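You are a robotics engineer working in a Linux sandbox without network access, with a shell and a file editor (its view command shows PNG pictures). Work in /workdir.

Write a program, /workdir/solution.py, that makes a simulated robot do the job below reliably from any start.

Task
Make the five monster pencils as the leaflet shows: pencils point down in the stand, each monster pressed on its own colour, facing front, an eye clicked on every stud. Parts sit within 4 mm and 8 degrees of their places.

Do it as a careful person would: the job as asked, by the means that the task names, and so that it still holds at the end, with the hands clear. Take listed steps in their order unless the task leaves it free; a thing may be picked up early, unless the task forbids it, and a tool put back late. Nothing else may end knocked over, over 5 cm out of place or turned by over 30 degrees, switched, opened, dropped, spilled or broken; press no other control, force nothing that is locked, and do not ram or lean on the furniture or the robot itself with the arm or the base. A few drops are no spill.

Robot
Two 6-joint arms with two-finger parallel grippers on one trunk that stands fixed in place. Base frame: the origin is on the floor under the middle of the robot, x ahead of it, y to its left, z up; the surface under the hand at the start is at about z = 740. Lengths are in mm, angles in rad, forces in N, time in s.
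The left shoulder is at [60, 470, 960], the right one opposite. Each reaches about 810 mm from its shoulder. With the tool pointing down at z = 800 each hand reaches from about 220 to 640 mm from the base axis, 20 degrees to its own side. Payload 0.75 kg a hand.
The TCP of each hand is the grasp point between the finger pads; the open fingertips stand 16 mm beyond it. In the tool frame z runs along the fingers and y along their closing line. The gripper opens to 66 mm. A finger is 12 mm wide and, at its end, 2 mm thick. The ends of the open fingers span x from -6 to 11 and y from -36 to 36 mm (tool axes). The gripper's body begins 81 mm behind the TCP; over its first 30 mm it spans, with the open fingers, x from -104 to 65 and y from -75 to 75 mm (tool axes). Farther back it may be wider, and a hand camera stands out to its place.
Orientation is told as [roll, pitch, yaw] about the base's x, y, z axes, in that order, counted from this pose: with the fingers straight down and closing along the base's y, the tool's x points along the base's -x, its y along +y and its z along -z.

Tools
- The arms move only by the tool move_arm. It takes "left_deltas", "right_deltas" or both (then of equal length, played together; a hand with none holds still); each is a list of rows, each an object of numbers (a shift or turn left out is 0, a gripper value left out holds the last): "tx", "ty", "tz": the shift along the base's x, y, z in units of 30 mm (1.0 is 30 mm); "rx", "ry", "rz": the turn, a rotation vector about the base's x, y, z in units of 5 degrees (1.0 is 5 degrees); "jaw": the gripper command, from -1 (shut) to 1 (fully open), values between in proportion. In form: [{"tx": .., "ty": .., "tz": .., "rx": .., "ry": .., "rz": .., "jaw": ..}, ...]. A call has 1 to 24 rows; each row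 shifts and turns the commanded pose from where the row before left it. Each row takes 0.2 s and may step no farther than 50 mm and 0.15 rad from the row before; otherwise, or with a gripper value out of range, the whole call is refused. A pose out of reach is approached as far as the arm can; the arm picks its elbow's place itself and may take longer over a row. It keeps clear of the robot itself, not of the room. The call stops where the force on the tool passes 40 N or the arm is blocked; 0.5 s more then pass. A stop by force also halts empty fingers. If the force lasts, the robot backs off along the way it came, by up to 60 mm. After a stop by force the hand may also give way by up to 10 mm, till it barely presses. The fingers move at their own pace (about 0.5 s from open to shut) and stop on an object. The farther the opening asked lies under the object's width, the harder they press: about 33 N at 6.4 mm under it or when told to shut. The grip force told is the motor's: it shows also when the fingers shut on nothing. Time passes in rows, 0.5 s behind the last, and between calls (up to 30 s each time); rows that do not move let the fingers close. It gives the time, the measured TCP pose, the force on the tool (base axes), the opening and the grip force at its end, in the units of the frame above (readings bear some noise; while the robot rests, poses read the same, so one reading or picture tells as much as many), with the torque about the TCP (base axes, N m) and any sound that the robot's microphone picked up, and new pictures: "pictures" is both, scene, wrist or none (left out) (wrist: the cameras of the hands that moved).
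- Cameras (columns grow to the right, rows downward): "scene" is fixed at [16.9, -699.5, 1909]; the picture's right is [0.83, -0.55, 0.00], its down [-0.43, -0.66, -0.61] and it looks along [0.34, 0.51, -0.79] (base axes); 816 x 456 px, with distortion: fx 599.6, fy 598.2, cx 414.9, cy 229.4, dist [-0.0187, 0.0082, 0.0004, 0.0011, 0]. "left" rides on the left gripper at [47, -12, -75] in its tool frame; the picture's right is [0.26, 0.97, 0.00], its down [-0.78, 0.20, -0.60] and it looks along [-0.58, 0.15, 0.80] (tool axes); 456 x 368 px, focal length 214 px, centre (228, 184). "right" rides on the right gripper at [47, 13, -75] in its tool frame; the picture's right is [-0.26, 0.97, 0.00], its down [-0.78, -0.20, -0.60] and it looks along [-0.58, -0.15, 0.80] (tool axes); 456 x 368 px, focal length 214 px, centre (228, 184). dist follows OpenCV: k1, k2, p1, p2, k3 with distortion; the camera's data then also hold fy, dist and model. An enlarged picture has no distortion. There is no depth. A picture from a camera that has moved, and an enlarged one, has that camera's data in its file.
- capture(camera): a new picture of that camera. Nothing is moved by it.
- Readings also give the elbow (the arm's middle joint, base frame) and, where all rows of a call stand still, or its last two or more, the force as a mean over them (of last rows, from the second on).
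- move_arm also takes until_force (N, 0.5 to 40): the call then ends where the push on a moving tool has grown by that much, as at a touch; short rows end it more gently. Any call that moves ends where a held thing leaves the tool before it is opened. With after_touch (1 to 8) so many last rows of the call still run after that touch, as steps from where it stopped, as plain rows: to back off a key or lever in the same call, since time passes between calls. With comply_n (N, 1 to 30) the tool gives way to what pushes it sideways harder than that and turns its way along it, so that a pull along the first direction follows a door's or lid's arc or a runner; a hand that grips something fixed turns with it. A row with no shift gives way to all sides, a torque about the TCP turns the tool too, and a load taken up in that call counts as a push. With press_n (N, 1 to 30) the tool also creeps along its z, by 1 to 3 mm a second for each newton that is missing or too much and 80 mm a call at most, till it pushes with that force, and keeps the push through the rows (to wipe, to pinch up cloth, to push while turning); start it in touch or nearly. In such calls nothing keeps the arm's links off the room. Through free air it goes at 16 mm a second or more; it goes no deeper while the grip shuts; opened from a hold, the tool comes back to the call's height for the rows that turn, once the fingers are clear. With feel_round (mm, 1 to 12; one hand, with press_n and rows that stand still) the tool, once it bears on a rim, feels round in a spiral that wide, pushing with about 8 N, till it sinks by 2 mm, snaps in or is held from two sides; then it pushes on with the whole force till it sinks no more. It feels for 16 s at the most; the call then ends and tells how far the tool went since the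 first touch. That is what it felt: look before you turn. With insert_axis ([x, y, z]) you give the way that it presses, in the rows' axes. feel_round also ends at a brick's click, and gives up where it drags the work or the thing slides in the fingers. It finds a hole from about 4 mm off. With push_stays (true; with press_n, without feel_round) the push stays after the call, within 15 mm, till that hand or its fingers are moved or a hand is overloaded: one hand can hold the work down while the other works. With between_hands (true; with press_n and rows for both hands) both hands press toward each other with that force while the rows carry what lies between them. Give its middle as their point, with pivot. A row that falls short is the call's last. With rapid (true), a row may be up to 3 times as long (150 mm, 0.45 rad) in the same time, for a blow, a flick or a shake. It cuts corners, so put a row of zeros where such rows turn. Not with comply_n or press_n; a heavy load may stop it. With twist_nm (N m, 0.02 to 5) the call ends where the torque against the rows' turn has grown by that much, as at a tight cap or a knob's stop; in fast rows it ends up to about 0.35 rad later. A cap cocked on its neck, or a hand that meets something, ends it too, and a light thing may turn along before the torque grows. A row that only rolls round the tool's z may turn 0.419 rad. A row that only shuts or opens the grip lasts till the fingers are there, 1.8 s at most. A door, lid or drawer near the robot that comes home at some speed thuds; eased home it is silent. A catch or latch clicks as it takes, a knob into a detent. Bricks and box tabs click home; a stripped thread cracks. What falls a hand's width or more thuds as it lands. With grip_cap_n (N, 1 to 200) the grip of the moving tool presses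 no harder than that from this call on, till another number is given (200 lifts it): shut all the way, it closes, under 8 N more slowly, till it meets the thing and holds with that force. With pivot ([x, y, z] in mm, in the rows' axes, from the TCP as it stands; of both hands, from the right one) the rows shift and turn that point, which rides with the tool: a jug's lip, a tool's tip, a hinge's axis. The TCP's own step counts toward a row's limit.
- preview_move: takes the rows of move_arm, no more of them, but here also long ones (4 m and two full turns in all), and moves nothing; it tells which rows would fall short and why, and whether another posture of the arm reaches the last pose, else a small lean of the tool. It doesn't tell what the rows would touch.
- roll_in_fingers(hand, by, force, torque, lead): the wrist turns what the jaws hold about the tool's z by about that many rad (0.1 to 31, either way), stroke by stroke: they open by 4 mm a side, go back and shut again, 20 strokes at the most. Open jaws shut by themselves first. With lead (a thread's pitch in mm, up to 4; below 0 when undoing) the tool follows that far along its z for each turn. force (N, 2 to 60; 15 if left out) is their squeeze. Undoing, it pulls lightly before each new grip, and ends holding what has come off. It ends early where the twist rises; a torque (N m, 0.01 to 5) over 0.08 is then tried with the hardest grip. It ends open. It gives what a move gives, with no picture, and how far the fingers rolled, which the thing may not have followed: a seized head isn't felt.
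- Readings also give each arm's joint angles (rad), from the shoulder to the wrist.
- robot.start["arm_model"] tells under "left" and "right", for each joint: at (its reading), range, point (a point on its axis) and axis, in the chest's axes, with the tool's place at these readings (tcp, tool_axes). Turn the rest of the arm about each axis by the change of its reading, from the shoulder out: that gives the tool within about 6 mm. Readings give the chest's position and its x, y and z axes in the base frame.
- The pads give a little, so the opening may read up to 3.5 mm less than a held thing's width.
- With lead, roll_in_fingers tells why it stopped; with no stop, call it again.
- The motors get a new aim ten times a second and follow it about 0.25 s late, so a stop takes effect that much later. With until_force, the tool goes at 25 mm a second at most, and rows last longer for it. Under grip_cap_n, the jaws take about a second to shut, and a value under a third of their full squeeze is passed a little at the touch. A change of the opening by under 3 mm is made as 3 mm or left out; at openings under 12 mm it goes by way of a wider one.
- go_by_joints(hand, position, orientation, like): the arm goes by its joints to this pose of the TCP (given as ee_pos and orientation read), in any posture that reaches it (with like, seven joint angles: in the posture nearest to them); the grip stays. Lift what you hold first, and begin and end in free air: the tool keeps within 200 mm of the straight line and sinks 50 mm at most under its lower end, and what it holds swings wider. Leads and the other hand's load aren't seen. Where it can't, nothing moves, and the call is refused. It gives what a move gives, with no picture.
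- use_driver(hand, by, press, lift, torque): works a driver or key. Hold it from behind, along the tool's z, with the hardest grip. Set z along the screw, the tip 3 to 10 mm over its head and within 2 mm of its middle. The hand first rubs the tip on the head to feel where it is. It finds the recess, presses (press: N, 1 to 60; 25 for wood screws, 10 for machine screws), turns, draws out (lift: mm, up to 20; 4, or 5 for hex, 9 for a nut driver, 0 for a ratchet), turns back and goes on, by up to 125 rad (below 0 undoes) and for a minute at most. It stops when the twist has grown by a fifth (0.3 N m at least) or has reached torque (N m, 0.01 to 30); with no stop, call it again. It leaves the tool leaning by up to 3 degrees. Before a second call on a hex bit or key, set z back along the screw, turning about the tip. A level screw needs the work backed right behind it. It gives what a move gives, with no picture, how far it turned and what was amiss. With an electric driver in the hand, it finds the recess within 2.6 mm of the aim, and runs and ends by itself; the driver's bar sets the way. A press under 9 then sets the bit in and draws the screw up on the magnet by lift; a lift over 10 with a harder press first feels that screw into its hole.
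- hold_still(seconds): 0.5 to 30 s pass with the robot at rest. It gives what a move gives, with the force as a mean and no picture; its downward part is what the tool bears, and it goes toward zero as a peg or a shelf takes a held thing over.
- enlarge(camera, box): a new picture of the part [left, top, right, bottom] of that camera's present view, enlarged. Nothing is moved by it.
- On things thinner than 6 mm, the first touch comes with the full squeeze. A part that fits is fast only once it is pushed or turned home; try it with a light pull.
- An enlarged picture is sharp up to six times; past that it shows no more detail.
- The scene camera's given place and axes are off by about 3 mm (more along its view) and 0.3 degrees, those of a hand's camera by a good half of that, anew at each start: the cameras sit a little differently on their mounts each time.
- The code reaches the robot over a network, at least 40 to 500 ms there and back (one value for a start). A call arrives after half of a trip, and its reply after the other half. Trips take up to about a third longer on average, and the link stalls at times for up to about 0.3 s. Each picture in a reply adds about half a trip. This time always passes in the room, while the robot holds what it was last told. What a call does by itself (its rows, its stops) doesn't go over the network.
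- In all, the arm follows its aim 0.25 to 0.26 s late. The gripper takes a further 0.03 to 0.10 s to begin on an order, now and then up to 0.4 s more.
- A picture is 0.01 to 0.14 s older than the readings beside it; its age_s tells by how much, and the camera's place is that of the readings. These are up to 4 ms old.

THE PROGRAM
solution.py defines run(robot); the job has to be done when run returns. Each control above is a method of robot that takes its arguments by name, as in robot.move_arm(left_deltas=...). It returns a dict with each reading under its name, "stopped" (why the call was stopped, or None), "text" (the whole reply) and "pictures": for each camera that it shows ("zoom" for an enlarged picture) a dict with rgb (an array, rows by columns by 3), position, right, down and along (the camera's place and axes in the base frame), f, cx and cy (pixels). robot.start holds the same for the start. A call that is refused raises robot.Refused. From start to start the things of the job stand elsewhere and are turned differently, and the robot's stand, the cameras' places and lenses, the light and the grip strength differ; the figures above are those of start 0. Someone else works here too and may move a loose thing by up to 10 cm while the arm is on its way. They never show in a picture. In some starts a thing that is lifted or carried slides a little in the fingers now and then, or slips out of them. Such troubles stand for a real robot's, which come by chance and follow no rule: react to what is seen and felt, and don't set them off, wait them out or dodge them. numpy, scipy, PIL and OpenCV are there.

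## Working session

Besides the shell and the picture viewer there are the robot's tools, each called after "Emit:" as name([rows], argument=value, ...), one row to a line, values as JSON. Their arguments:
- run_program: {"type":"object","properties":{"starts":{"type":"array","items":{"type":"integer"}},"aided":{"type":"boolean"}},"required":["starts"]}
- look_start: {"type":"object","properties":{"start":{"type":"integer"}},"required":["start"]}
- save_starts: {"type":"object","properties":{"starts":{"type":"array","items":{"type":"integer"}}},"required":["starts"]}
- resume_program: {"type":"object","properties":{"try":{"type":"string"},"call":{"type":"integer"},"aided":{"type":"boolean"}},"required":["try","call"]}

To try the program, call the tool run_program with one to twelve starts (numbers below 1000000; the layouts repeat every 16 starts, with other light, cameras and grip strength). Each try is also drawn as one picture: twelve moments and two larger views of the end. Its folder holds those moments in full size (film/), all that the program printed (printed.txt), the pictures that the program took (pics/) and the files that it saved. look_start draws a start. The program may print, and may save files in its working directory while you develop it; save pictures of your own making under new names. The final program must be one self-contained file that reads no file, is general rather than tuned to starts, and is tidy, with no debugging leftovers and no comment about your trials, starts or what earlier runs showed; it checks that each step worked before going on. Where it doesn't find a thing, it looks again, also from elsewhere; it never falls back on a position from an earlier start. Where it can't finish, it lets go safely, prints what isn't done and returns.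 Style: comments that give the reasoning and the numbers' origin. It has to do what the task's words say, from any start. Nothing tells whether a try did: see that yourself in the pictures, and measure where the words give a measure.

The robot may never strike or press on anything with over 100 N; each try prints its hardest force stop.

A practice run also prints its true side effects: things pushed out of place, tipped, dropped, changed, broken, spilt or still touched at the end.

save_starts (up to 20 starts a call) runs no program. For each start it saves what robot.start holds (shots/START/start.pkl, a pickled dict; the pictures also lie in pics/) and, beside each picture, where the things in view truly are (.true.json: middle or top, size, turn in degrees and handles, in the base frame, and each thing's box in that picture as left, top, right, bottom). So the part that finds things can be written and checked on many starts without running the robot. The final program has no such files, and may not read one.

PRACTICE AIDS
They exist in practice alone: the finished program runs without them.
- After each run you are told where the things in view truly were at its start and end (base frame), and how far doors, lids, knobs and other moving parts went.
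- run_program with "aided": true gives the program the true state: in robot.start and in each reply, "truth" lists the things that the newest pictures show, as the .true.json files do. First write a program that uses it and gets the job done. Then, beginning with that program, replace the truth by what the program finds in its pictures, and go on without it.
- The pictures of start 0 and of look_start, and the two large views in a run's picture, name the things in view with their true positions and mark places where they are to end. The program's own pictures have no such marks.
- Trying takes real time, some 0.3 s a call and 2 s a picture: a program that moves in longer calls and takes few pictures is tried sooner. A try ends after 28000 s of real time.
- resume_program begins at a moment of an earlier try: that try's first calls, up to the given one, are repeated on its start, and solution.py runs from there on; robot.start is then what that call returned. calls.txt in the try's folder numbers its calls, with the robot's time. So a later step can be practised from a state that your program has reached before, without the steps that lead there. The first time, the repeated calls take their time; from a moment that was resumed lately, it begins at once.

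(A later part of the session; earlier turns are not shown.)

```bash
cd /workdir; cat src/k_job.py
```

```text
# ---------------------------------------------------------------- taking and putting down

WIDTHS = {'pencil': (3, 10), 'monster': (24, 52), 'eye': (13, 23)}      # the opening on each, least and most


def check_hold(arm):
    least, most = WIDTHS[arm.held.kind]
    if not least < arm.gap < most:
        raise Missing('the %s is not in the %s hand' % (arm.lose(), arm.name))


def has_slid(arm):
    """Whether the held part sits otherwise than when it was gripped.

    Should this keep happening, the light is the likelier cause; then the touch has to tell.
    """
    check_hold(arm)
    _, alike, unmoved = Imprint(arm, arm.imprint.centre, arm.held.kind).since(arm.imprint)
    return unmoved < min(alike, max(0.8 * alike, 0.18)) and arm.rig.failures < 6


def close_in(arm, part, grip, R):
    """Bring the open fingers round a part. Gives its imprint there, unless it is a pencil.

    On the last stretch the hand may stray by 2 without the readings showing it, and an eye would
    be turned by the pad that met it first. Its pupil shows that error, where it is in sight.
    """
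    for _ in range(3):
        arm.settle(grip.at, part.place, R, (0.6, 0.6, 1, 0.025, 0.025, 0.025), 6)
        imprint = part.kind != 'pencil' and Imprint(arm, arm.local(part.place), part.kind)
        if part.kind != 'eye' or part.fallen():
            break
        expected = arm.local(part.place + part.axes @ PUPIL)
        pupil = sight_pupil(imprint.view, expected, 4.5)
        stray = (pupil.point - expected) * (pupil.score > 0.6)
        log('   stray', stray, pupil.score, 'left', arm.local(part.place) + stray - grip.at)  #dev
        part.move(arm.where(imprint.centre + stray), part.axes)
        if (np.abs(imprint.centre + stray - grip.at) < (1.6, 0.9, 1.6)).all() or not stray.any():
            break
    return imprint


def grasp(arm, part, grip):
    """Come at a part from above, measure it with this hand's camera and grip it."""
    p, R = grip.pose(part.place, part.axes)
    out, part.known = way_out(R), False
    arm.rig.grips.append((arm, grip))
    arm.rig.other(arm).park()
    if arm.gap < OPEN - 4:
        arm.fingers(OPEN)
    if part.kind == 'pencil':
        arm.travel(arm.joints(p + LIFT * UP, R), hold=2)
        inspect_pencil(arm.rig.kept(arm.view(arm.picture())), part, part.axes[:, 1])  #dev
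        #final inspect_pencil(arm.view(arm.picture()), part, part.axes[:, 1])
    elif part.kind == 'eye':
        part.move(sight_twice(arm, p + 36 * out, R, part.place, sight_ball, 12), part.axes)
    elif part.fallen():     # the wide open fingers find it
        arm.travel(arm.joints(p + LIFT * out, R), hold=1)
    else:
        top = sight_twice(arm, p + LIFT * out, R, part.place + FLANGE * UP,
                          lambda view, guess, reach: sight_crown(view, part, guess, reach)[0], 12)
        part.move(top - FLANGE * UP, part.axes)
    p, R = grip.pose(part.place, part.axes)
    arm.slide(p + 28 * out, R, jaw=grips_for(part.kind)[2], hold=1)
    arm.settle(grip.at, part.place + 25 * out, R, (1.5, 1.5, 5, 0.04, 0.04, 0.04), 2)
    arm.slide(p + 6 * out, R, step=6, hold=1)
    before = close_in(arm, part, grip, R)
    was = arm.local(part.place)
    arm.fingers(0)
    shift, alike = np.zeros(3), 1.
    if before:      # the pads push it a little, or the hand
        arm.imprint = Imprint(arm, before.centre, part.kind)
        shift, alike, _ = arm.imprint.since(before)
        log('   readings say', arm.local(part.place) - was, 'picture', shift)  #dev
        if part.kind == 'eye':
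            part.move(arm.where(was + shift), part.axes)
    log('   gripped', part, arm.gap, was - grip.at, arm.local(part.place) - grip.at, gap_to_truth(arm.rig, part))  #dev
    arm.hold(part)
    arm.origin, arm.rig.heard = (part.place, part.axes), ''
    if part.kind != 'eye':
        arm.grip.at[1] = 0      # the pads have centred it
    check_hold(arm)
    if part.kind == 'eye' and (norm(shift) > 3.5 or alike < 0.2):
        let_go(arm)
        raise Trouble('the eye turned as the fingers closed')


def take(arm, part, grip):
    grasp(arm, part, grip)
    start, R = part.place, arm.pose()[1]
    if part.kind == 'monster':      # it jams on its peg unless it is drawn off upright
        arm.draw(arm.grip.at, UP, 26)
    arm.slide(start + LIFT * UP - R @ arm.grip.at, R, step=8, hold=1)
    check_hold(arm)
    log('   lifted', part.place - start, gap_to_truth(arm.rig, part))  #dev


def let_go(arm, friction=None):
    """Ease off, open, and draw the hand up; by the readings while the fingers are beside the part."""
    at, part = arm.grip.at, arm.held
    if friction is not None:
        arm.relax(at, friction)
    log('   relaxed', part.place, np.degrees(heading(part.axes[:, 0])), arm.force, arm.gap, gap_to_truth(arm.rig, part))  #dev
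    arm.lose()
    arm.fingers(min(arm.gap + (6 if part.kind == 'eye' else 18), OPEN))
    log('   opened', arm.where(at) - part.place, arm.gap, gap_to_truth(arm.rig, part))  #dev
    if part.kind == 'pencil' and part.placed:
        arm.retreat(-45 * arm.pose()[1][:, 2])
        return
    out = way_out(arm.pose()[1])
    arm.draw(at, out, 12)
    arm.retreat((28 if part.kind == 'eye' else 55) * out)


def hover(arm, point, target, R, height):
    """Bring a point of the tool over a target, leaning so that the wrist can rest on the way down."""
    start = rotation(-arm.drift(point) * height) @ R
    arm.slide(target + height * UP - start @ point, start, step=8, hold=1)
    return start


def touch_down(arm, point, target, R, free, depth, most, aside):
    """Lower a point of the tool through a target, to `depth` under it or till it bears with `most` N.

    Down to `free` over the target nothing can touch, so the lag there is friction alone; it goes
    lower only once it is within `aside` of the line, and slowly. Gives that friction.
    """
    drift = arm.drift(point)
    if norm(arm.where(point) - target) > free + 18:
        hover(arm, point, target, R, free + 22)
    lags, waited = [], 0
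    for _ in range(40):
        off, before = arm.where(point) - target, arm.lag(point)
        wait = free < off[2] < free + 3 and norm(off[:2]) > aside and waited < 4
        waited += wait
        sink = 0.1 if wait else 2.5 if -10 < off[2] < free + 9 else 5
        arm.nudge(point, target, rotation(-drift * max(off[2] - sink, 0)) @ R, (aside, aside, 1, 0.025, 0.025, 0.03), sink)
        height, lag = arm.where(point)[2] - target[2], arm.lag(point)
        if free < height < off[2] - 1 or not lags and height < off[2] - 1:
            lags += [before, lag]
        log('    down', arm.where(point) - target, np.degrees(turn_between(R, arm.pose()[1])), 'lag', arm.lag(point), arm.force)  #dev
        usual = max(lags if lags and height < free + 6 else lags + [17])    # 17 is the most of any posture
        if arm.rig.clicked() or height < -depth or lag > usual + most:
            break
    return max(lags, default=0.)


def press(arm, point, target, R, friction, aside, depth):
    """Press on through a target till a snap is heard: with 26 N at most, and no deeper than `depth`."""
    for _ in range(24):
        if (arm.rig.clicked() or arm.lag(point) > friction + 26 or arm.force[2] > 32
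                or arm.where(point)[2] < target[2] - depth):
            break
        if arm.held.kind == 'eye' and arm.lag(point) > friction + 12 and has_slid(arm):     # it would roll over
            break
        arm.nudge(point, target, R, (aside, aside, 1, 0.015, 0.015, 0.015), 4)
        log('    press', arm.where(point) - target, np.degrees(turn_between(R, arm.pose()[1])), 'lag', arm.lag(point), arm.force)  #dev
    log('   CLICK' if arm.rig.clicked() else '   NO CLICK', arm.where(point) - target)  #dev


def round_about(rig, R, far, first):
    """Where to aim in six tries: the `first` at the measured spot, four `far` to its sides, the rest at it again.

    Each further attempt begins at another side.
    """
    closing = far * turn(2, 2. * rig.failures) @ unit(R[:, 1] * [1, 1, 0])
    sides = [np.cross(UP, closing), -np.cross(UP, closing), closing, -closing]
    return [np.zeros(3)] * first + sides + [np.zeros(3)] * (2 - first)


def withdraw(arm, point, friction, target, over):
    """Take a part that has not gone in back to `over` the target. It may yet click as the push eases."""
    log('   BLOCKED')  #dev
    arm.relax(point, friction)
    arm.draw(point, UP, target[2] + over - arm.where(point)[2])
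    check_hold(arm)


def brings_along(arm, point, friction, monster):
    """A snap may go unheard, so try a pressed eye with a light pull: if it is fast, the monster rises too."""
    observer = face(arm.rig, monster.place, (-20, -10, 0), anyhow, [monster])
    arm.relax(point, friction)
    before = Imprint(observer, observer.local(monster.place), 'monster')
    arm.draw(point, UP, 5)
    shift, alike, _ = Imprint(observer, before.centre, 'monster').since(before)
    risen = observer.pose()[1][2] @ shift
    log('   pull', risen, alike)  #dev
    observer.park()
    return alike > 0.25 and risen > 3


def square_up(arm, foot, R, monster):
    """With an eye on its pin, turn it to face as its two-eyed monster now does. Gives the tool's axes.

    A pin 11 off the middle finds its way into the eye by turning the monster, 5 degrees for each
    mm that the aim was off, and the click would fix the eye askew by that much.
    """
    rig, wish = arm.rig, toward(heading(monster.axes[:, 0]), 2, 0.9)
    own = [monster, *monster.eyes.values(), rig.world.pencils[monster.colour]]
    try:
        observer = face(rig, monster.place - 10 * UP, (-16, -8, 0), wish, own + [arm.held], (14, -70))
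    except Unseen:
        return R
    turned = sight_turned(observer, monster)
    observer.park()
    swing, place = turn(2, 0.85 * turned), arm.where(foot)      # the look is good to 2 degrees, so not all the way
    p = place - swing @ R @ foot
    if abs(turned) < 0.075 or rig.clicked() or arm.clearance(arm.joints(p, swing @ R), arm.obstacles(own))[0] < 0:
        return R
    arm.slide(p, swing @ R, step=4, hold=1)
    log('    square', arm.where(foot) - place, np.degrees(turn_between(swing @ R, arm.pose()[1])), 'lag', arm.lag(foot), true(rig, 'monster', monster.place))  #dev
    monster.move(monster.place, swing @ monster.axes)
    return swing @ R


def put_down(arm, place, axes):
    """Set the held part down on the mat and let go of it."""
    part, (p, R) = arm.held, arm.grip.pose(place, axes)
    arm.rig.other(arm).park()
    arm.travel(arm.joints(p + LIFT * UP, R), hold=1)
    check_hold(arm)
    let_go(arm, touch_down(arm, arm.grip.at, place, R, 6, 8, 3, 1.5))
    part.move(place, axes)


def drag_clear(rig, monster):
    """Drag a lying monster that no hand can grip by 45, toward open mat, with shut fingertips pressed on it.

    They bear 8 from its middle toward its studs, so that these swing toward the robot, as the grips need.
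    """
    world, tip, solids = rig.world, np.array([2.5, 0, 16]), rig.world.solids([monster])
    top = monster.place + 8 * monster.axes[:, 2] + (monster.place[2] - world.level) * UP
    ways = turn(2, np.radians(np.arange(0, 360, 30)))[:, :, 0]
    room = distance(monster.place + np.multiply.outer([22, 45], ways), solids[1:])
    ahead = (world.holes[2] - monster.place - 45 * ways) @ world.front()[:, 0]      # the mat ends at 195
    way = 45 * ways[np.argmin(ramp(room, 55, 10).sum(0) + 3 * ramp(ahead, 155, 185) + 0.3 * ways[:, 0]
                              + (ways @ monster.axes[:, 2] < -0.7))]
    azimuth, tilt = combinations(np.arange(-180, 180, 30.), (0, 15, 30))
    R = tool(azimuth, tilt)
    holds = Grip(np.tile(tip, (len(R), 1)), np.swapaxes(R, 1, 2))
    costs = np.array([tilt / 30 + sum(effort(arm, holds, at, np.eye(3), solids, 0) for at in (top, top + way))
                      for arm in rig.arms])
    if not np.isfinite(costs.min()):
        raise Trouble('no hand can get at the %s' % monster)
    side, index = np.unravel_index(costs.argmin(), costs.shape)
    arm, R = rig.arms[side], R[index]
    monster.known, rig.heard = False, ''
    rig.other(arm).park()
    arm.travel(arm.joints(top + LIFT * UP - R @ tip, R), jaw=0, hold=4)
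    touch_down(arm, tip, top, R, 10, 9, 3, 1.5)
    log('   DRAG', way, arm.where(tip) - top, arm.force, tilt[index], true(rig, 'monster', monster.place))  #dev
    arm.slide(arm.pose()[0] + way, R, step=4, hold=1)
    log('   DRAGGED', arm.where(tip) - top, arm.force)  #dev
    arm.retreat(60 * UP)
    monster.move(monster.place + 0.7 * way, monster.axes)       # it trails the fingers


def fetch(rig, part, placing):
    """Get a part into a hand that can place it, by way of the mat if need be. Gives the arm."""
    for _ in range(6):
        if part.kind != 'pencil' and not part.known:
            inspect_loose(rig, part)
        try:
            arm, grip, stop = choose(rig, part, placing)
        except Trouble:
            if part.kind != 'monster' or not part.fallen():
                raise
            drag_clear(rig, part)
            continue
        take(arm, part, grip)
        if stop is None:
            return arm
        put_down(arm, *stop)
    raise Trouble('no hand can bring the %s to its place' % part)


def fetch_turned(rig, part, place, turned, extra, solids, rise):
    """Fetch a part that may go to its place with any of the `turned` axes, each at an extra cost.

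    Gives the arm, and the axes that suit the grip it got.
    """
    placing = np.min([efforts(rig, part.kind, place, axes, solids, rise) + e for axes, e in zip(turned, extra)], 0)
    arm = fetch(rig, part, placing)
    costs = [effort(arm, arm.grip.only(None), place, axes, solids, grips_for(part.kind)[2], rise)[0] for axes in turned]
    return arm, turned[np.argmin(costs + extra)]


# ---------------------------------------------------------------- the leaflet's steps

def stand_pencil(rig, pencil):
    """Stand a pencil in its hole, turned by a multiple of 30 degrees.

    Only so does a flat side of it lie against a flat of the hole. From any other turn it would
    slowly roll there under its monster's weight, and take the monster's face along.
    """
    world, turns = rig.world, np.radians([-60, -30, 0, 30])
    rise = PENCIL_LENGTH / 2 - HOLE_DEPTH       # of a standing pencil's middle over its hole
    home = world.hole(pencil.colour) + rise * UP
    arm, axes = fetch_turned(rig, pencil, home, turn(2, turns), np.abs(turns), world.solids([pencil]), 78)
    arm.travel(arm.joints(*arm.grip.pose(home + 78 * UP, axes)), hold=1)
    for _ in range(2):
        check_hold(arm)
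        hole = sight_hole(arm, pencil)
        rig.other(arm).park()
        point, R = arm.grip.at - PENCIL_LENGTH / 2 * arm.grip.axes[:, 2], axes @ arm.grip.axes.T
        friction = touch_down(arm, point, hole, R, 3, HOLE_DEPTH - 9, 7, 1)
        log('   depth', arm.where(point) - hole)  #dev
        if arm.where(point)[2] < hole[2] - 25:      # from there it slides home by itself
            break
        withdraw(arm, point, friction, hole, 24)
    else:
        raise Trouble('the %s does not go into its hole' % pencil)
    check_hold(arm)
    pencil.placed = True
    let_go(arm, friction)
    pencil.move(home, np.eye(3))


def leaning(hole, point):
    """The lean of a pencil whose line passes a point. It rocks about a spot 25 down its hole, by up to 5 degrees."""
    swing = np.cross(UP, unit(point - hole + 25 * UP))
    return rotation(swing * 0.087 / max(norm(swing), 0.087))


def note_top(world, pencil, top):
    axes = leaning(world.hole(pencil.colour), top)
    pencil.move(top - PENCIL_LENGTH / 2 * axes[:, 2], axes)


def check_pencil(rig, pencil):
    """Its end has to show over its hole."""
    top = rig.world.pencil_top(pencil.colour)
    seen = sight_top(face(rig, top, (-60, -50, -40), from_above, [pencil]).zoom(top, 36), pencil.colour, top, 20)
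    log('   top', seen.point - top, seen.score, true(rig, 'pencil', pencil.place))  #dev
    if seen.score < 0.22:
        raise Missing('the %s is not seen in its hole' % pencil)
    note_top(rig.world, pencil, seen.at_height(top[2]))
    pencil.checked = True


def press_monster(rig, monster):
    """Press a monster on. Where no arm reaches so, it goes on turned by one flat and is set right afterward."""
    world, pencil, turns = rig.world, rig.world.pencils[monster.colour], np.radians([-30, 0, 30])
    upright, top = world.pencil_top(pencil.colour), pencil.place + PENCIL_LENGTH / 2 * pencil.axes[:, 2]
    arm, axes = fetch_turned(rig, monster, upright, world.front() @ turn(2, turns), 3 * (turns != 0),
                             world.solids([monster, pencil]), 66)
    p, R = arm.grip.pose(top + (34 - SOCKET) * UP, axes)
    log('   yaw', np.degrees(heading(axes[:, 0])))  #dev
    try:
        for aside in round_about(rig, R, 1.7, 1):
            top = sight_twice(arm, p, R, top, lambda view, guess, reach: sight_top(view, pencil.colour, guess, reach), 18)
            note_top(world, pencil, top)
            log('   hover', top - upright, aside, gap_to_truth(rig, monster), true(rig, 'pencil', pencil.place))  #dev
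            if has_slid(arm):
                raise Trouble('the %s has slid in the fingers' % monster)
            socket = arm.grip.at + SOCKET * arm.grip.axes[:, 2]
            arm.settle(socket, top + 17 * UP, hover(arm, socket, top, R, 21), (1.5, 1.5, 5, 0.025, 0.025, 0.03), 3)
            sight_socket(arm, pencil)
            socket = arm.grip.at + SOCKET * arm.grip.axes[:, 2]
            friction = touch_down(arm, socket, top + aside, R, 3, 9, 5, 0.5)
            if arm.where(socket)[2] < top[2] - 5:
                # A leaning pencil would be wedged in its hole, so the push brings it half way upright.
                press(arm, socket, np.r_[(top + upright)[:2] / 2, top[2]] + aside, R, friction, 1.2, 38)
            if not rig.clicked() and arm.where(socket)[2] < top[2] + SOCKET + 1 and not has_slid(arm):
                rig.heard += 'snap'     # so deep it is home, even if the snap went unheard
            if not rig.clicked():
                withdraw(arm, socket, friction, top, 12)
            if rig.clicked():
                break
        else:
            raise Trouble('the %s does not click onto its pencil' % monster)
    finally:
        monster.placed = pencil.checked = rig.clicked()
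    let_go(arm, friction)


def check_eyes(rig, monster):
    """See that a monster sits on its pencil with all its eyes so far."""
    above = inspect_monster(rig, monster)
    for stud in list(monster.eyes):
        eye = monster.eyes[stud]  #dev
        ball = sight_seated(above, monster, stud, 7)
        pupil = sight_pupil(above, ball.point + monster.axes @ PUPIL, 6); b = ball.at_height(eye.place[2]) - pupil.at_height(eye.place[2] + PUPIL[2]); log('   has eye', ball.score, pupil.score, np.degrees(heading(b)), norm(b[:2]), true(rig, 'eye', eye.place))  #dev
        if ball.score < 0.18 and sight_stud(above, monster.colour, monster.stud(stud), 5).score > 0.35:
            rig.world.eyes.remove(monster.eyes.pop(stud))
            raise Trouble('the %s has lost an eye' % monster)


def handling(rig, monster, shift):
    """The cost of each arm and grip for turning a monster on its pencil to the front, and shifting it."""
    world, own = rig.world, [monster, rig.world.pencils[monster.colour]]
    solids, others = world.solids(own), world.solids([*own, *monster.eyes.values()])
    # The shut fingers, too, have to pass its eyes.
    shut = [effort(arm, grips_for('monster')[0], monster.place, monster.axes, solids, 34, 0) for arm in rig.arms]
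    return (2 * dislike(rig, 'monster') + shut + efforts(rig, 'monster', monster.place, monster.axes, solids)
            + efforts(rig, 'monster', monster.place + shift, world.front(), others))


def set_right(rig, monster, attempt, most_lean=None):
    """Look at a monster on its pencil. Grip it and set it right if it is turned, or leans by over so many degrees.

    Gives whether that was needed. Top-heavy as it is, a pencil works its point to the far side of
    its loose hole, till it leans by 5 degrees with its middle 4.5 off. It can't stand free, but
    its monster can be brought to 4.3 beyond the upright: then the rim has levered the point back
    to the middle, and it rests on that rim with a lean of 1 or 2 degrees.
    """
    check_eyes(rig, monster)
    askew, lean = rig.world.askew(monster), sight_lean(rig, monster) if most_lean else np.zeros(3)
    shift = -lean * (PENCIL_LENGTH - HOLE_DEPTH + (1.2 + 4.3) / (norm(lean) + 1e-9))       # at the rim it is 1.2 off
    costs = handling(rig, monster, shift)
    log('   costs', costs.min())  #dev
    if lean.any() and (np.degrees(norm(lean)) < most_lean or costs.min() > 8):     # a hard grip may do more harm
        lean = shift = np.zeros(3)
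        costs = handling(rig, monster, shift)
    # The task allows 8 degrees of turn, and the look is good to 1.5.
    if not lean.any() and np.degrees(abs(askew)) < (4.2 + 0.8 * attempt if costs.min() < 8 else 6.5):
        return False
    arm, grip = cheapest(rig, monster, costs)
    grasp(arm, monster, grip)
    beyond = np.clip(-0.7 * askew, -0.09, 0.09) * (attempt > 0 and abs(askew) > 0.07)     # what is left has sprung back
    place = monster.place + shift
    R = rotation(0.8 * np.cross(lean, UP)) @ turn(2, beyond) @ rig.world.front() @ arm.grip.axes.T
    arm.slide(place - R @ arm.grip.at, R, step=6, hold=1)
    log('    turn', shift, monster.place - place, np.degrees(turn_between(R, arm.pose()[1])), arm.force)  #dev
    arm.settle(arm.grip.at, place, R, (1, 1, 2, 0.025, 0.025, 0.012), 4)
    let_go(arm)
    return True


def turn_front(rig, monster, most_lean=None):
    """Set a monster right till a look finds it so; its lean is tried twice at the most."""
    for attempt in range(5):
        if not set_right(rig, monster, attempt, most_lean if attempt < 2 else None):
            monster.checked = True
            return
    raise Trouble('the %s does not stay facing front' % monster)


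def seating(rig, monster, stud, beside):
    """The cost of each arm and grip for an eye on a stud, with eyes on the studs `beside` it.

    There the fingers open by 6 only, not by the 9 to spare that they are reckoned with.
    """
    solids = rig.world.solids([monster, *monster.eyes.values()])
    solids += [solid(monster.stud(k) + EYE_HEIGHT * UP, radius=EYE_RADIUS - 3) for k in beside]
    return efforts(rig, 'eye', monster.stud(stud) + EYE_HEIGHT * UP, monster.axes, solids, 32)


def press_eye(rig, monster):
    """Click an eye on a bare stud, with its pupil to the front.

    Two eyes are only 4 apart, too little for a finger: the stud that is easier to get at beside
    an eye is left for last. The eye that suits it best is taken.
    """
    world, bare = rig.world, monster.bare_studs()
    if rig.failures < 2:        # each press may turn it a little
        inspect_monster(rig, monster)
    loose = {eye: taking(rig, eye) for eye in world.eyes if not eye.placed}
    if not loose:
        raise Missing('no loose eye is to be seen')
    if len(bare) == 2:
        fetching = np.minimum(np.min(list(loose.values()), 0), 4 + dislike(rig, 'eye'))
        bare.sort(key=lambda first: np.min(fetching + seating(rig, monster, 1 - first, [first])))
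    stud, placing = bare[0], seating(rig, monster, bare[0], list(monster.eyes))
    while True:
        eye = min(loose, key=lambda eye: min(np.min(loose[eye] + placing), 4 + loose[eye].min()) + 8 * eye.doubt)
        if eye.known:
            break
        inspect_loose(rig, eye)
        loose[eye] = taking(rig, eye)
    arm = fetch(rig, eye, placing)

    def sight(view, guess, reach):
        from_crown = monster.stud(stud) - monster.place - FLANGE * UP
        crown, angle = sight_crown(view, monster, guess - from_crown, reach)
        return sight_stud(view, monster.colour, crown.point + turn(2, angle) @ from_crown, 4)

    foot = arm.grip.at - EYE_HEIGHT * arm.grip.axes[:, 2]
    try:
        for aside in round_about(rig, monster.axes @ arm.grip.axes.T, 1.8, 2):
            p, R = arm.grip.pose(monster.stud(stud) + (EYE_HEIGHT + 32) * UP, monster.axes)
            flange = sight_twice(arm, p, R, monster.stud(stud), sight, 16)
            monster.move(monster.place + flange - monster.stud(stud), monster.axes)
            log('   hover', stud, aside, gap_to_truth(rig, eye), gap_to_truth(rig, monster))  #dev
            if has_slid(arm):
                raise Trouble('the eye has slid in the fingers')
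            R = leaning(world.hole(monster.colour), monster.place) @ R      # it clicks only if square to its stud
            target = flange + aside
            friction = touch_down(arm, foot, target, R, 7, 0, 4, 0.4)
            if arm.where(foot)[2] < flange[2] + 3:      # an eye that bears higher stands on the pin, which is 5 high
                log('   at', gap_to_truth(rig, eye), gap_to_truth(rig, monster))  #dev
                if monster.colour in TWO_EYED and not rig.clicked():
                    R = square_up(arm, foot, R, monster)
                press(arm, foot, target, R, friction, 0.7, 5)
                if not rig.clicked() and brings_along(arm, foot, friction, monster):
                    press(arm, foot, target, R, friction, 0.7, 5)
                    rig.heard += 'snap'
            if not rig.clicked():
                withdraw(arm, foot, friction, flange, 14)
            if rig.clicked():
                break
        else:
            raise Trouble('the eye does not click onto the %s' % monster)
    finally:
        eye.placed = monster.checked = rig.clicked()
        if eye.placed:
            monster.eyes[stud], monster.finished = eye, False
    let_go(arm, friction)
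    ball = sight_seated(arm.zoom(eye.place, 44), monster, stud, 14)
    log('   left', ball.point - eye.place, ball.score, gap_to_truth(rig, eye), true(rig, 'monster', monster.place), true(rig, 'eye', eye.place))  #dev
    monster.checked = ball.score > 0.2 and 'pop' not in rig.heard
    if monster.checked:
        monster.move(monster.place + (ball.point - monster.stud(stud)) * [1, 1, 0], monster.axes)


def straighten(rig, monster):
    """Pressing the eyes on may have turned it, and by now it leans. This is tried once; the last look follows."""
    monster.straightened = True
    set_right(rig, monster, 0, 2)


def check_finished(rig, monster):
    """At a lean of 2.8 degrees the pencil's middle is 3 off; that leaves 1 for the time to come."""
    turn_front(rig, monster, 2.8)
    monster.finished = True
```

```bash
cd /workdir; cat src/h_plan.py src/t_12.py src/l_run.py; grep -n "doubt" src/i_survey.py src/g_world.py; cat /tmp/pl.py
```

```text
# ---------------------------------------------------------------- choosing poses

LIFT = 50.      # a monster's peg is 28 deep in it


def near(solids, point, within):
    return [s for s in solids if distance(point, [s]) < within]


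def vantage(arm, points, rises, wish, hidden_by, keep_off):
    """Joint angles for a look at the first of the points that shows them all, and their cost.

    The line of sight rises by one of `rises` (degrees); `wish` puts a cost on its direction. It
    lies in the plane between the open fingers, 10 to 50 degrees off the tool's axis, which may
    be spun round it. It has to pass `hidden_by`, and the arm has to keep off `keep_off`.
    """
    side, rise, far, off, spin = combinations(np.arange(36), rises, (135, 170, 220, 290, 380),
                                              (10, 30, 50), np.arange(-120, 121, 30.))
    frame = turn(2, np.radians(10 * side)) @ turn(1, -np.radians(rise))
    sight, R = frame[:, :, 0], frame @ turn(0, np.radians(spin)) @ tool(0, 90 - off)
    camera = points[0] - far[:, None] * sight
    p = camera - R @ arm.mount[0]
    q = arm.joints(p, R)
    cost = (arm.strain(q) + 0.12 * np.nan_to_num(np.abs(q - arm.q).sum(1)) + (far - 135) / 90
            + 0.1 * (np.abs(spin) / 90 + np.abs(off - 30) / 20) + wish(sight) + arm.rig.whim(12)[side // 3])
    order = np.flatnonzero(np.isfinite(cost))
    for point in points:
        cost[order] += 4 * ramp(arm.outlook(((point - p[order])[:, None] @ R[order])[:, 0]), 25, 0) ** 2
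    order = order[np.argsort(cost[order])]
    line = points[0] + np.linspace(0.06, 1, 30)[:, None, None] * (camera[order] - points[0])
    order = order[distance(line, near(hidden_by, points[0], 380)).min(0) > 5]
    for first in range(0, len(order), 80):
        some = order[first:first + 80]
        some = some[arm.clearance(q[some], keep_off, OPEN) > 16]
        if len(some):
            return q[some[0]], cost[some[0]]
    return None, np.inf


def grips_for(kind):
    """The ways to hold a kind of part, a cost for each, and the opening to come at it with.

    The pads' middle is at x 2.5, and the fingers end at z 16.
    """
    if kind == 'pencil':        # 10 behind its middle, which is between the rack's rails
        tilt, depth = combinations((70, 80, 90, 60), (8, 13, 15))
        R, cost = tool(0, tilt), np.abs(tilt - 70) / 40 + (depth - 8) / 5
        at = np.c_[np.full(len(R), 2.5), 0 * depth, depth] - 10 * R[:, 2]
        return Grip(at, np.swapaxes(R, 1, 2)), cost, 26.
    if kind == 'monster':       # across its width or its depth, as square as may be
        face, askew, tilt = combinations((0, 90, -90, 180), np.arange(-24, 25, 6.), (28, 34, 40, 46, 52, 60))
        R = tool(face + askew, tilt)
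        cost = (askew / 24) ** 2 + 0.2 * (face % 180 > 0) + ((tilt - 38) / 20) ** 2
        return Grip(np.tile([2.5, 0, 6], (len(R), 1)), np.swapaxes(R, 1, 2)), cost, 60.
    # An eye: a pad had better miss the pupil, 3 in radius. Past a roll of 105 the camera can't see
    # under the eye. The fingers reach as far past its middle as keeps their lowest corner 2.8 over its foot.
    azimuth, tilt, roll = combinations(np.arange(-180, 180, 10.), np.arange(12, 53, 8.), np.arange(-105, 106, 15.))
    R = tool(azimuth, tilt, roll)
    past = (EYE_HEIGHT - 2.8 - np.abs(R[:, 2, :2]) @ [6, 16.5]) / -R[:, 2, 2]
    pupil = np.abs(R[:, :, 1] @ PUPIL)
    cost = 0.3 * (roll / 90) ** 2 + 0.4 * ramp(pupil, 5.5, 7) ** 2 + 6 * (pupil > 7.1) + 0.3 * ramp(past, 5, 3)
    at, fit = np.c_[np.full(len(R), 2.5), 0 * past, 16 - np.minimum(past, 5.5)], (past > 3.2) & (pupil < 8.3)
    return Grip(at[fit], np.swapaxes(R[fit], 1, 2)), cost[fit], 28.


def effort(arm, grips, place, axes, solids, gap, rise=LIFT):
    """For each grip, the cost of holding a part at a pose and `rise` over it; infinite if it can't be.

    A nearly straight elbow and a turned forearm both make fine moves and pushes go astray.
    Fingertips may come close to the mat; from other things the hand should keep 8.
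    """
    p, R = grips.pose(place, axes)
    q, above = arm.joints(p, R), arm.joints(p + rise * UP, R)
    elbow = np.minimum(q[..., 2], above[..., 2])
    awkward = 2.5 * ramp(elbow, 1.2, 0.75) ** 2 + 0.3 * (np.abs(q[..., 3]) + np.abs(q - above).sum(-1))
    cost = np.where(elbow > 0.75, arm.strain(q) + arm.strain(above) + awkward, np.inf)
    reached = np.isfinite(cost)
    room, over_mat = (arm.clearance(q[reached], some, gap) for some in (near(solids[1:], place, 250), solids[:1]))
    tight = 4 * ramp(room, 8, 0) ** 3 + ramp(over_mat, 3, -1) ** 2
    cost[reached] += np.where((room > 0.5) & (over_mat > -0.5), tight, np.inf)
    return cost


def efforts(rig, kind, place, axes, solids, rise=LIFT):
    """The effort for each arm and each grip of a kind of part."""
    grips, _, gap = grips_for(kind)
    return np.array([effort(arm, grips, place, axes, solids, gap, rise) for arm in rig.arms])


def dislike(rig, kind):
    """A cost for each arm and grip as such; it is higher for those like one that has failed at this step."""
    grips, cost, _ = grips_for(kind)
    costs = np.array([cost, cost])
    for arm, grip in itertools.chain(*rig.failed):
        costs[rig.arms.index(arm)] += ramp(norm(turn_between(grip.axes, grips.axes), axis=1), 0.6, 0)
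    return costs


def taking(rig, part):
    """The cost of taking a part where it is, for each arm and grip.

    A fallen one is gripped level and square to its axis, or a pad would meet its collar or studs first.
    """
    costs = dislike(rig, part.kind) + efforts(rig, part.kind, part.place, part.axes, rig.world.solids([part]))
    if part.fallen():
        across = unit(np.cross(UP, part.axes[:, 2])) @ part.axes
        costs += 12 * (1 - (grips_for(part.kind)[0].axes[:, 1] @ across) ** 2)
    return costs


def cheapest(rig, part, costs):
    """The arm and the grip with the least cost."""
    if not np.isfinite(costs.min()):
        raise Trouble('no hand can bring the %s to its place' % part)
    side, index = np.unravel_index(costs.argmin(), costs.shape)
    grip = grips_for(part.kind)[0].only(index)
    log('  grip', part, rig.arms[side].name, 'az', np.degrees(heading(grip.axes[2])), 'tilt', np.degrees(np.arccos(-grip.axes[2, 2])), 'slant', np.degrees(grip.axes[1, 2]), 'xz', grip.axes[0, 2], 'cost', costs.min())  #dev
    return rig.arms[side], grip


def stops(world, part):
    """Poses of a part at rest on the mat (upright, but a pencil lying) with room for a hand round it.

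    The mat reaches 195 in front of the stand's middle. A monster's mouth has to stay in sight.
    """
    x, y = combinations((-95, -120, -145, -165), np.arange(-160, 161, 40))
    spots = world.holes[2] + np.c_[x, y, 0 * x] @ world.front().T
    spots[:, 2] = world.level + {'pencil': 3.5, 'monster': -SOCKET, 'eye': EYE_HEIGHT}[part.kind]
    others = world.solids([part])[1:] + [solid(blank, radius=15) for blank in world.blanks]
    balls = part.balls()
    room = distance(spots + 10 * UP, others)
    turned = [axes for axes in turn(2, np.radians(np.arange(-180, 180, 30))) if part.kind != 'monster' or not faces_away(axes)]
    poses = [(spot, lying(axes[:, 0]) if part.kind == 'pencil' else axes)
             for spot in spots[room > min(45, room.max() - 8)] for axes in turned]
    return [(place, axes) for place, axes in poses
            if (distance(place + balls[:, :3] @ axes.T, near(others, place, 110)) > balls[:, 3] + 12).all()]


class Plan(NamedTuple):
    """What it costs to bring a part to its place; what each arm and grip costs at first; its stop on the mat."""
    cost: float
    taking: np.ndarray
    stop: tuple


def choose(rig, part, placing):
    """The arm and grip to take a part with; and a pose on the mat, if it has to change grips there.

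    `placing` is the cost of doing the job with each arm and grip. A change costs 1, and is
    looked for only where the best single grip is a bad one.
    """
    world, (grips, _, gap), again, first = rig.world, grips_for(part.kind), dislike(rig, part.kind), taking(rig, part)
    useful, solids = np.isfinite(np.minimum(first, placing)).any(0), world.solids([part])

    def by_way_of(stop, solids):
        there = np.full(first.shape, np.inf)
        there[:, useful] = [effort(arm, grips.only(useful), *stop, solids, gap) for arm in rig.arms]
        return Plan(np.min(first + there) + np.min(again + there + placing) + 1, first + there, stop)

    at_once = first + placing + (np.inf if part.awry() else 0)
    best = Plan(at_once.min(), at_once, None)
    direct = best.cost  #dev
    if best.cost > 4:       # ranked on a bare table first, which is quicker
        for hope in sorted((by_way_of(stop, solids[:3]) for stop in stops(world, part)), key=lambda plan: plan.cost):
            if hope.cost < best.cost:
                best = min(best, by_way_of(hope.stop, solids), key=lambda plan: plan.cost)
    cost, stop = best.cost, best.stop  #dev
    log('  choose', cost, direct, stop and (stop[0], np.degrees(heading(stop[1][:, 0])).round()))  #dev
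    return *cheapest(rig, part, best.taking), best.stop




def run(robot):
    rig = Rig(robot, World()); first_survey(rig); w = rig.world; rng = np.random.default_rng(int(rig.time * 10))
    x, y = w.holes[2][:2]; case = 'A' if x > 500 and y < 45 else 'B' if y < 45 else 'C' if x < 500 else 'D'
    log('CASE', case); rig.tag = 'prep'

    def get(part, placing):
        for attempt in range(3):
            try:
                log('==', part, rig.time); rig.tag = 'search %s' % part
                arm = fetch(rig, part, placing); log('FETCHED', part, gap_to_truth(rig, part)); return arm
            except SETBACKS as t:
                log('TROUBLE', t); print('Trouble', t)
                if not isinstance(t, Trouble): import traceback; log(traceback.format_exc()); print('CRASH')
                if rig.calls > 330: return
                recover(rig, isinstance(t, Missing))

    try:
        if case != 'C':
            m = w.monsters['green' if case != 'A' else 'red']; inspect_loose(rig, m); g = grips_for('monster')[0]; solids = w.solids([m])
            if case == 'B': poses = [(np.array([x - 145, y, w.level - SOCKET]), turn(2, a)) for a in (3.14, 2.8, -2.8)]
            else: poses = [(np.array([x - 68, y - 50 * (case == 'A'), w.level + h]), lying(np.array([0, s, 0.]))) for h in (25, 35, 45) for s in (-1, 1)]
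            for place, axes in poses:
                cost = taking(rig, m) + [effort(a, g, place, axes, solids, 46) for a in rig.arms]
                if np.isfinite(cost.min()): break
            arm, grip = cheapest(rig, m, cost); take(arm, m, grip)
            if case == 'B': put_down(arm, place, axes)
            else:
                p, R = arm.grip.pose(place, axes); arm.travel(arm.joints(p + 40 * UP, R), hold=1); arm.slide(p, R, hold=2)
                arm.lose(); arm.fingers(48); arm.retreat(70 * UP); m.move(np.r_[place[:2], w.level + 27], np.eye(3))
            m.doubt, m.known = 1., False; log('SET', place, axes[:, 2])
            get(m, efforts(rig, 'monster', w.pencil_top('orange'), np.eye(3), w.solids([m]), 66))
            rig.arms[0].held is None and rig.arms[1].held is None or log('HELD')
        else:
            eyes = sorted(w.eyes, key=lambda e: -e.place[1])
            for e in eyes[1:5]:
                e.doubt = 1.
                try: search_eye(rig, e); log('UPRIGHT?', e.axes[2, 2], np.degrees(heading(e.axes[:, 0])), true(rig, 'eye', e.place))
                except Trouble as t: log('T', t)
            part = eyes[0]; inspect_eye(rig, part)
            grips = grips_for('eye')[0]; arm, grip = cheapest(rig, part, taking(rig, part) + 3 * (np.abs(grips.axes[:, 1, 2]) > 0.1)); take(arm, part, grip)
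            spot, best = np.r_[x - 130, y, w.level + 22], []
            for a, t, r in zip(*combinations(np.arange(-180, 180, 15.), np.arange(0, 61, 10.), (0, 180))):
                R = tool(a, t, r); axes = R @ arm.grip.axes; q = arm.joints(spot - R @ arm.grip.at, R)
                if arm.strain(q) < 1 and arm.clearance(q, arm.obstacles(), 40)[0] > 2: best.append((abs(axes[2, 2] - 0.15), q))
            arm.travel(min(best, key=lambda b: b[0])[1], hold=2); arm.lose(); arm.fingers(40); arm.retreat(60 * UP)
            part.move(np.r_[spot[:2], w.level + EYE_HEIGHT], np.eye(3)); part.doubt, part.known = 1., False
            get(part, efforts(rig, 'eye', w.pencil_top('orange') + 32 * UP, np.eye(3), w.solids([part]), 32))
    except Exception:
        import traceback; log(traceback.format_exc()); print('CRASH')
# ---------------------------------------------------------------- the whole job

def undone(world):
    """What is left to do, in the leaflet's order: the step, its part and words for it.

    A monster that has turned since it was set may go on creeping, so it gets its last look last.
    """
    pencils, monsters = world.pencils.values(), world.monsters.values()
    return ([(check_pencil, p, 'may not stand in its hole') if p.placed else (stand_pencil, p, 'is not in the stand')
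             for p in pencils if not p.checked]
            + [(turn_front, m, 'may not face front') if m.placed else (press_monster, m, 'is not on its pencil')
               for m in monsters if not m.checked]
            + [(press_eye, m, 'lacks an eye') for m in monsters for _ in m.bare_studs()]
            + [(straighten, m, 'may lean') for m in monsters if not m.straightened]
            + [(check_finished, m, 'may not face front')
               for m in sorted(monsters, key=lambda m: world.surveyed and abs(world.askew(m))) if not m.finished])


def back_off(arm):
    """From wherever a step ended, get the hand up into free air, leaving what is already placed."""
    if arm.held and arm.held.placed:
        let_go(arm)
    elif arm.clearance(arm.q, arm.obstacles())[0] < 12:
        if not arm.held:
            arm.fingers(min(arm.gap + 6, OPEN))
        arm.draw(np.zeros(3), UP if arm.held else way_out(arm.pose()[1]), 45)


def empty(arm):
    """Put a pencil back where it lay, and anything else on the mat, well away from the stand."""
    world, part = arm.rig.world, arm.held
    if part:
        def cost(stop):
            place, axes = stop
            return (effort(arm, arm.grip.only(None), place + 3 * UP, axes, world.solids([part]), arm.gap + 12)[0]
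                    + (place - world.holes[2]) @ world.front()[:, 0] / 50)

        put_down(arm, *(arm.origin if part.kind == 'pencil' else min(stops(world, part), key=cost)))


def recover(rig, missing):
    """After trouble: get clear and empty the hands. If a thing is missing or the trouble recurs, look all over."""
    for action, arm in itertools.product((back_off, empty), rig.arms):
        action(arm)
    if rig.world.surveyed and (missing or rig.failures % 3 == 0):
        survey_again(rig)


def finish(rig):
    """Leave the hands empty and drawn back, as far as that can be done."""
    for arm in rig.arms:
        for action in back_off, empty, Arm.park:
            try:
                action(arm)
            except SETBACKS as trouble:
                print('While finishing:', trouble)


def work(rig):
    """Take step after step. After trouble a step is tried again in another way, twelve times at the most.

    A part that was felt or heard to go home holds up the rest for four failed looks at the most.
    """
    failed, troubles, unproven = defaultdict(list), [], []
    while rig.failures < 12 and len(troubles) < 60 and undone(rig.world):
        try:
            if rig.failures:
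                recover(rig, isinstance(troubles[-1], Missing))
            if not rig.world.surveyed:
                first_survey(rig)
            step, part, _ = task = undone(rig.world)[0]
            rig.failed, rig.grips = failed[step, part], []
            rig.tag = '%s %s' % (step.__name__[6:], part.colour); checkpoint(rig, '%d' % rig.calls); log('==', step.__name__, part, 'time', rig.time, 'failures', rig.failures)  #dev
            if rig.failures < 4 or step not in (check_pencil, turn_front, check_finished):
                step(rig, part)
            else:
                part.checked, part.finished = True, step is check_finished
                unproven += [task] * part.finished
                log('WAIVED')  #dev
            rig.failed.clear()
        except SETBACKS as trouble:
            print('Trouble:', trouble)
            log('TROUBLE', trouble, rig.calls)  #dev
            if not isinstance(trouble, Trouble): import traceback; log(traceback.format_exc()); print('CRASH')  #dev
            troubles.append(trouble)
            rig.failed.append(rig.grips)
            rig.grips = []
            if rig.failures > 7 or len(troubles) > 16 or rig.time > 9000: break  #dev
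        except Exception:  #dev
            import traceback; log(traceback.format_exc()); print('CRASH'); return  #dev
    finish(rig)
    for _, part, words in unproven + undone(rig.world):
        log('Not done: the %s %s.' % (part, words))  #dev
        #final print('Not done: the %s %s.' % (part, words))
    if not unproven + undone(rig.world):
        print('The five monster pencils are made.')


def run(robot):
    work(restore(robot, BLOB) if robot.start['time'] > 1 else Rig(robot, World()))  #dev
    #final work(Rig(robot, World()))


src/i_survey.py:83:        monster.known, monster.doubt = False, float(norm(place - peg) > 15)
src/i_survey.py:84:        monster.move(np.r_[place[:2], world.level - SOCKET if monster.doubt else peg[2]], monster.axes)
src/i_survey.py:94:        world.eyes[-1].doubt = ramp(score / world.plain_pupil, 0.75, 0.4)
src/g_world.py:14:        self.placed, self.doubt = False, 0.
import sys; sys.argv=['x','8']; src=open('/workdir/dev/fake2.py').read(); exec(src[:src.index('t=time.time(); work(rig)')]); OUT=sys.stdout
for c in COLOURS:
    w.pencils[c].move(w.pencil_top(c)-87.5*UP,np.eye(3)); w.pencils[c].placed=True
    if c!='red': w.monsters[c].move(w.pencil_top(c),np.eye(3))
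w.eyes[0].move(np.array([442,-112,758.7]),np.eye(3)); m=w.monsters['red']
for x in ():
  for az in -90,-102,-78,90,0,180:
    m.move(np.array([x,-63,765.]),lying(turn(2,np.radians(az))[:,0])); g=grips_for('monster')[0]
    print(x,az,taking(rig,m).min(),[min(effort(a,g,m.place,m.axes,w.solids([m]),gap).min() for a in rig.arms).round(1) for gap in (52,48)])
m.move(np.array([379,15,776.]),turn(2,np.pi)); t=time.time(); print(m.awry(),choose(rig,m,efforts(rig,'monster',w.pencil_top('red'),np.eye(3),w.solids([m,w.pencils['red']]),66))[2],time.time()-t)
log=lambda *a: _log(*a) if 'DRAG' in a[0] else None
for x,az in (452,-102),(452,-90),(452,0),(400,0),(370,20):
    m.move(np.array([x,-63,765.]),lying(turn(2,np.radians(az))[:,0])); drag_clear(rig,m)
```

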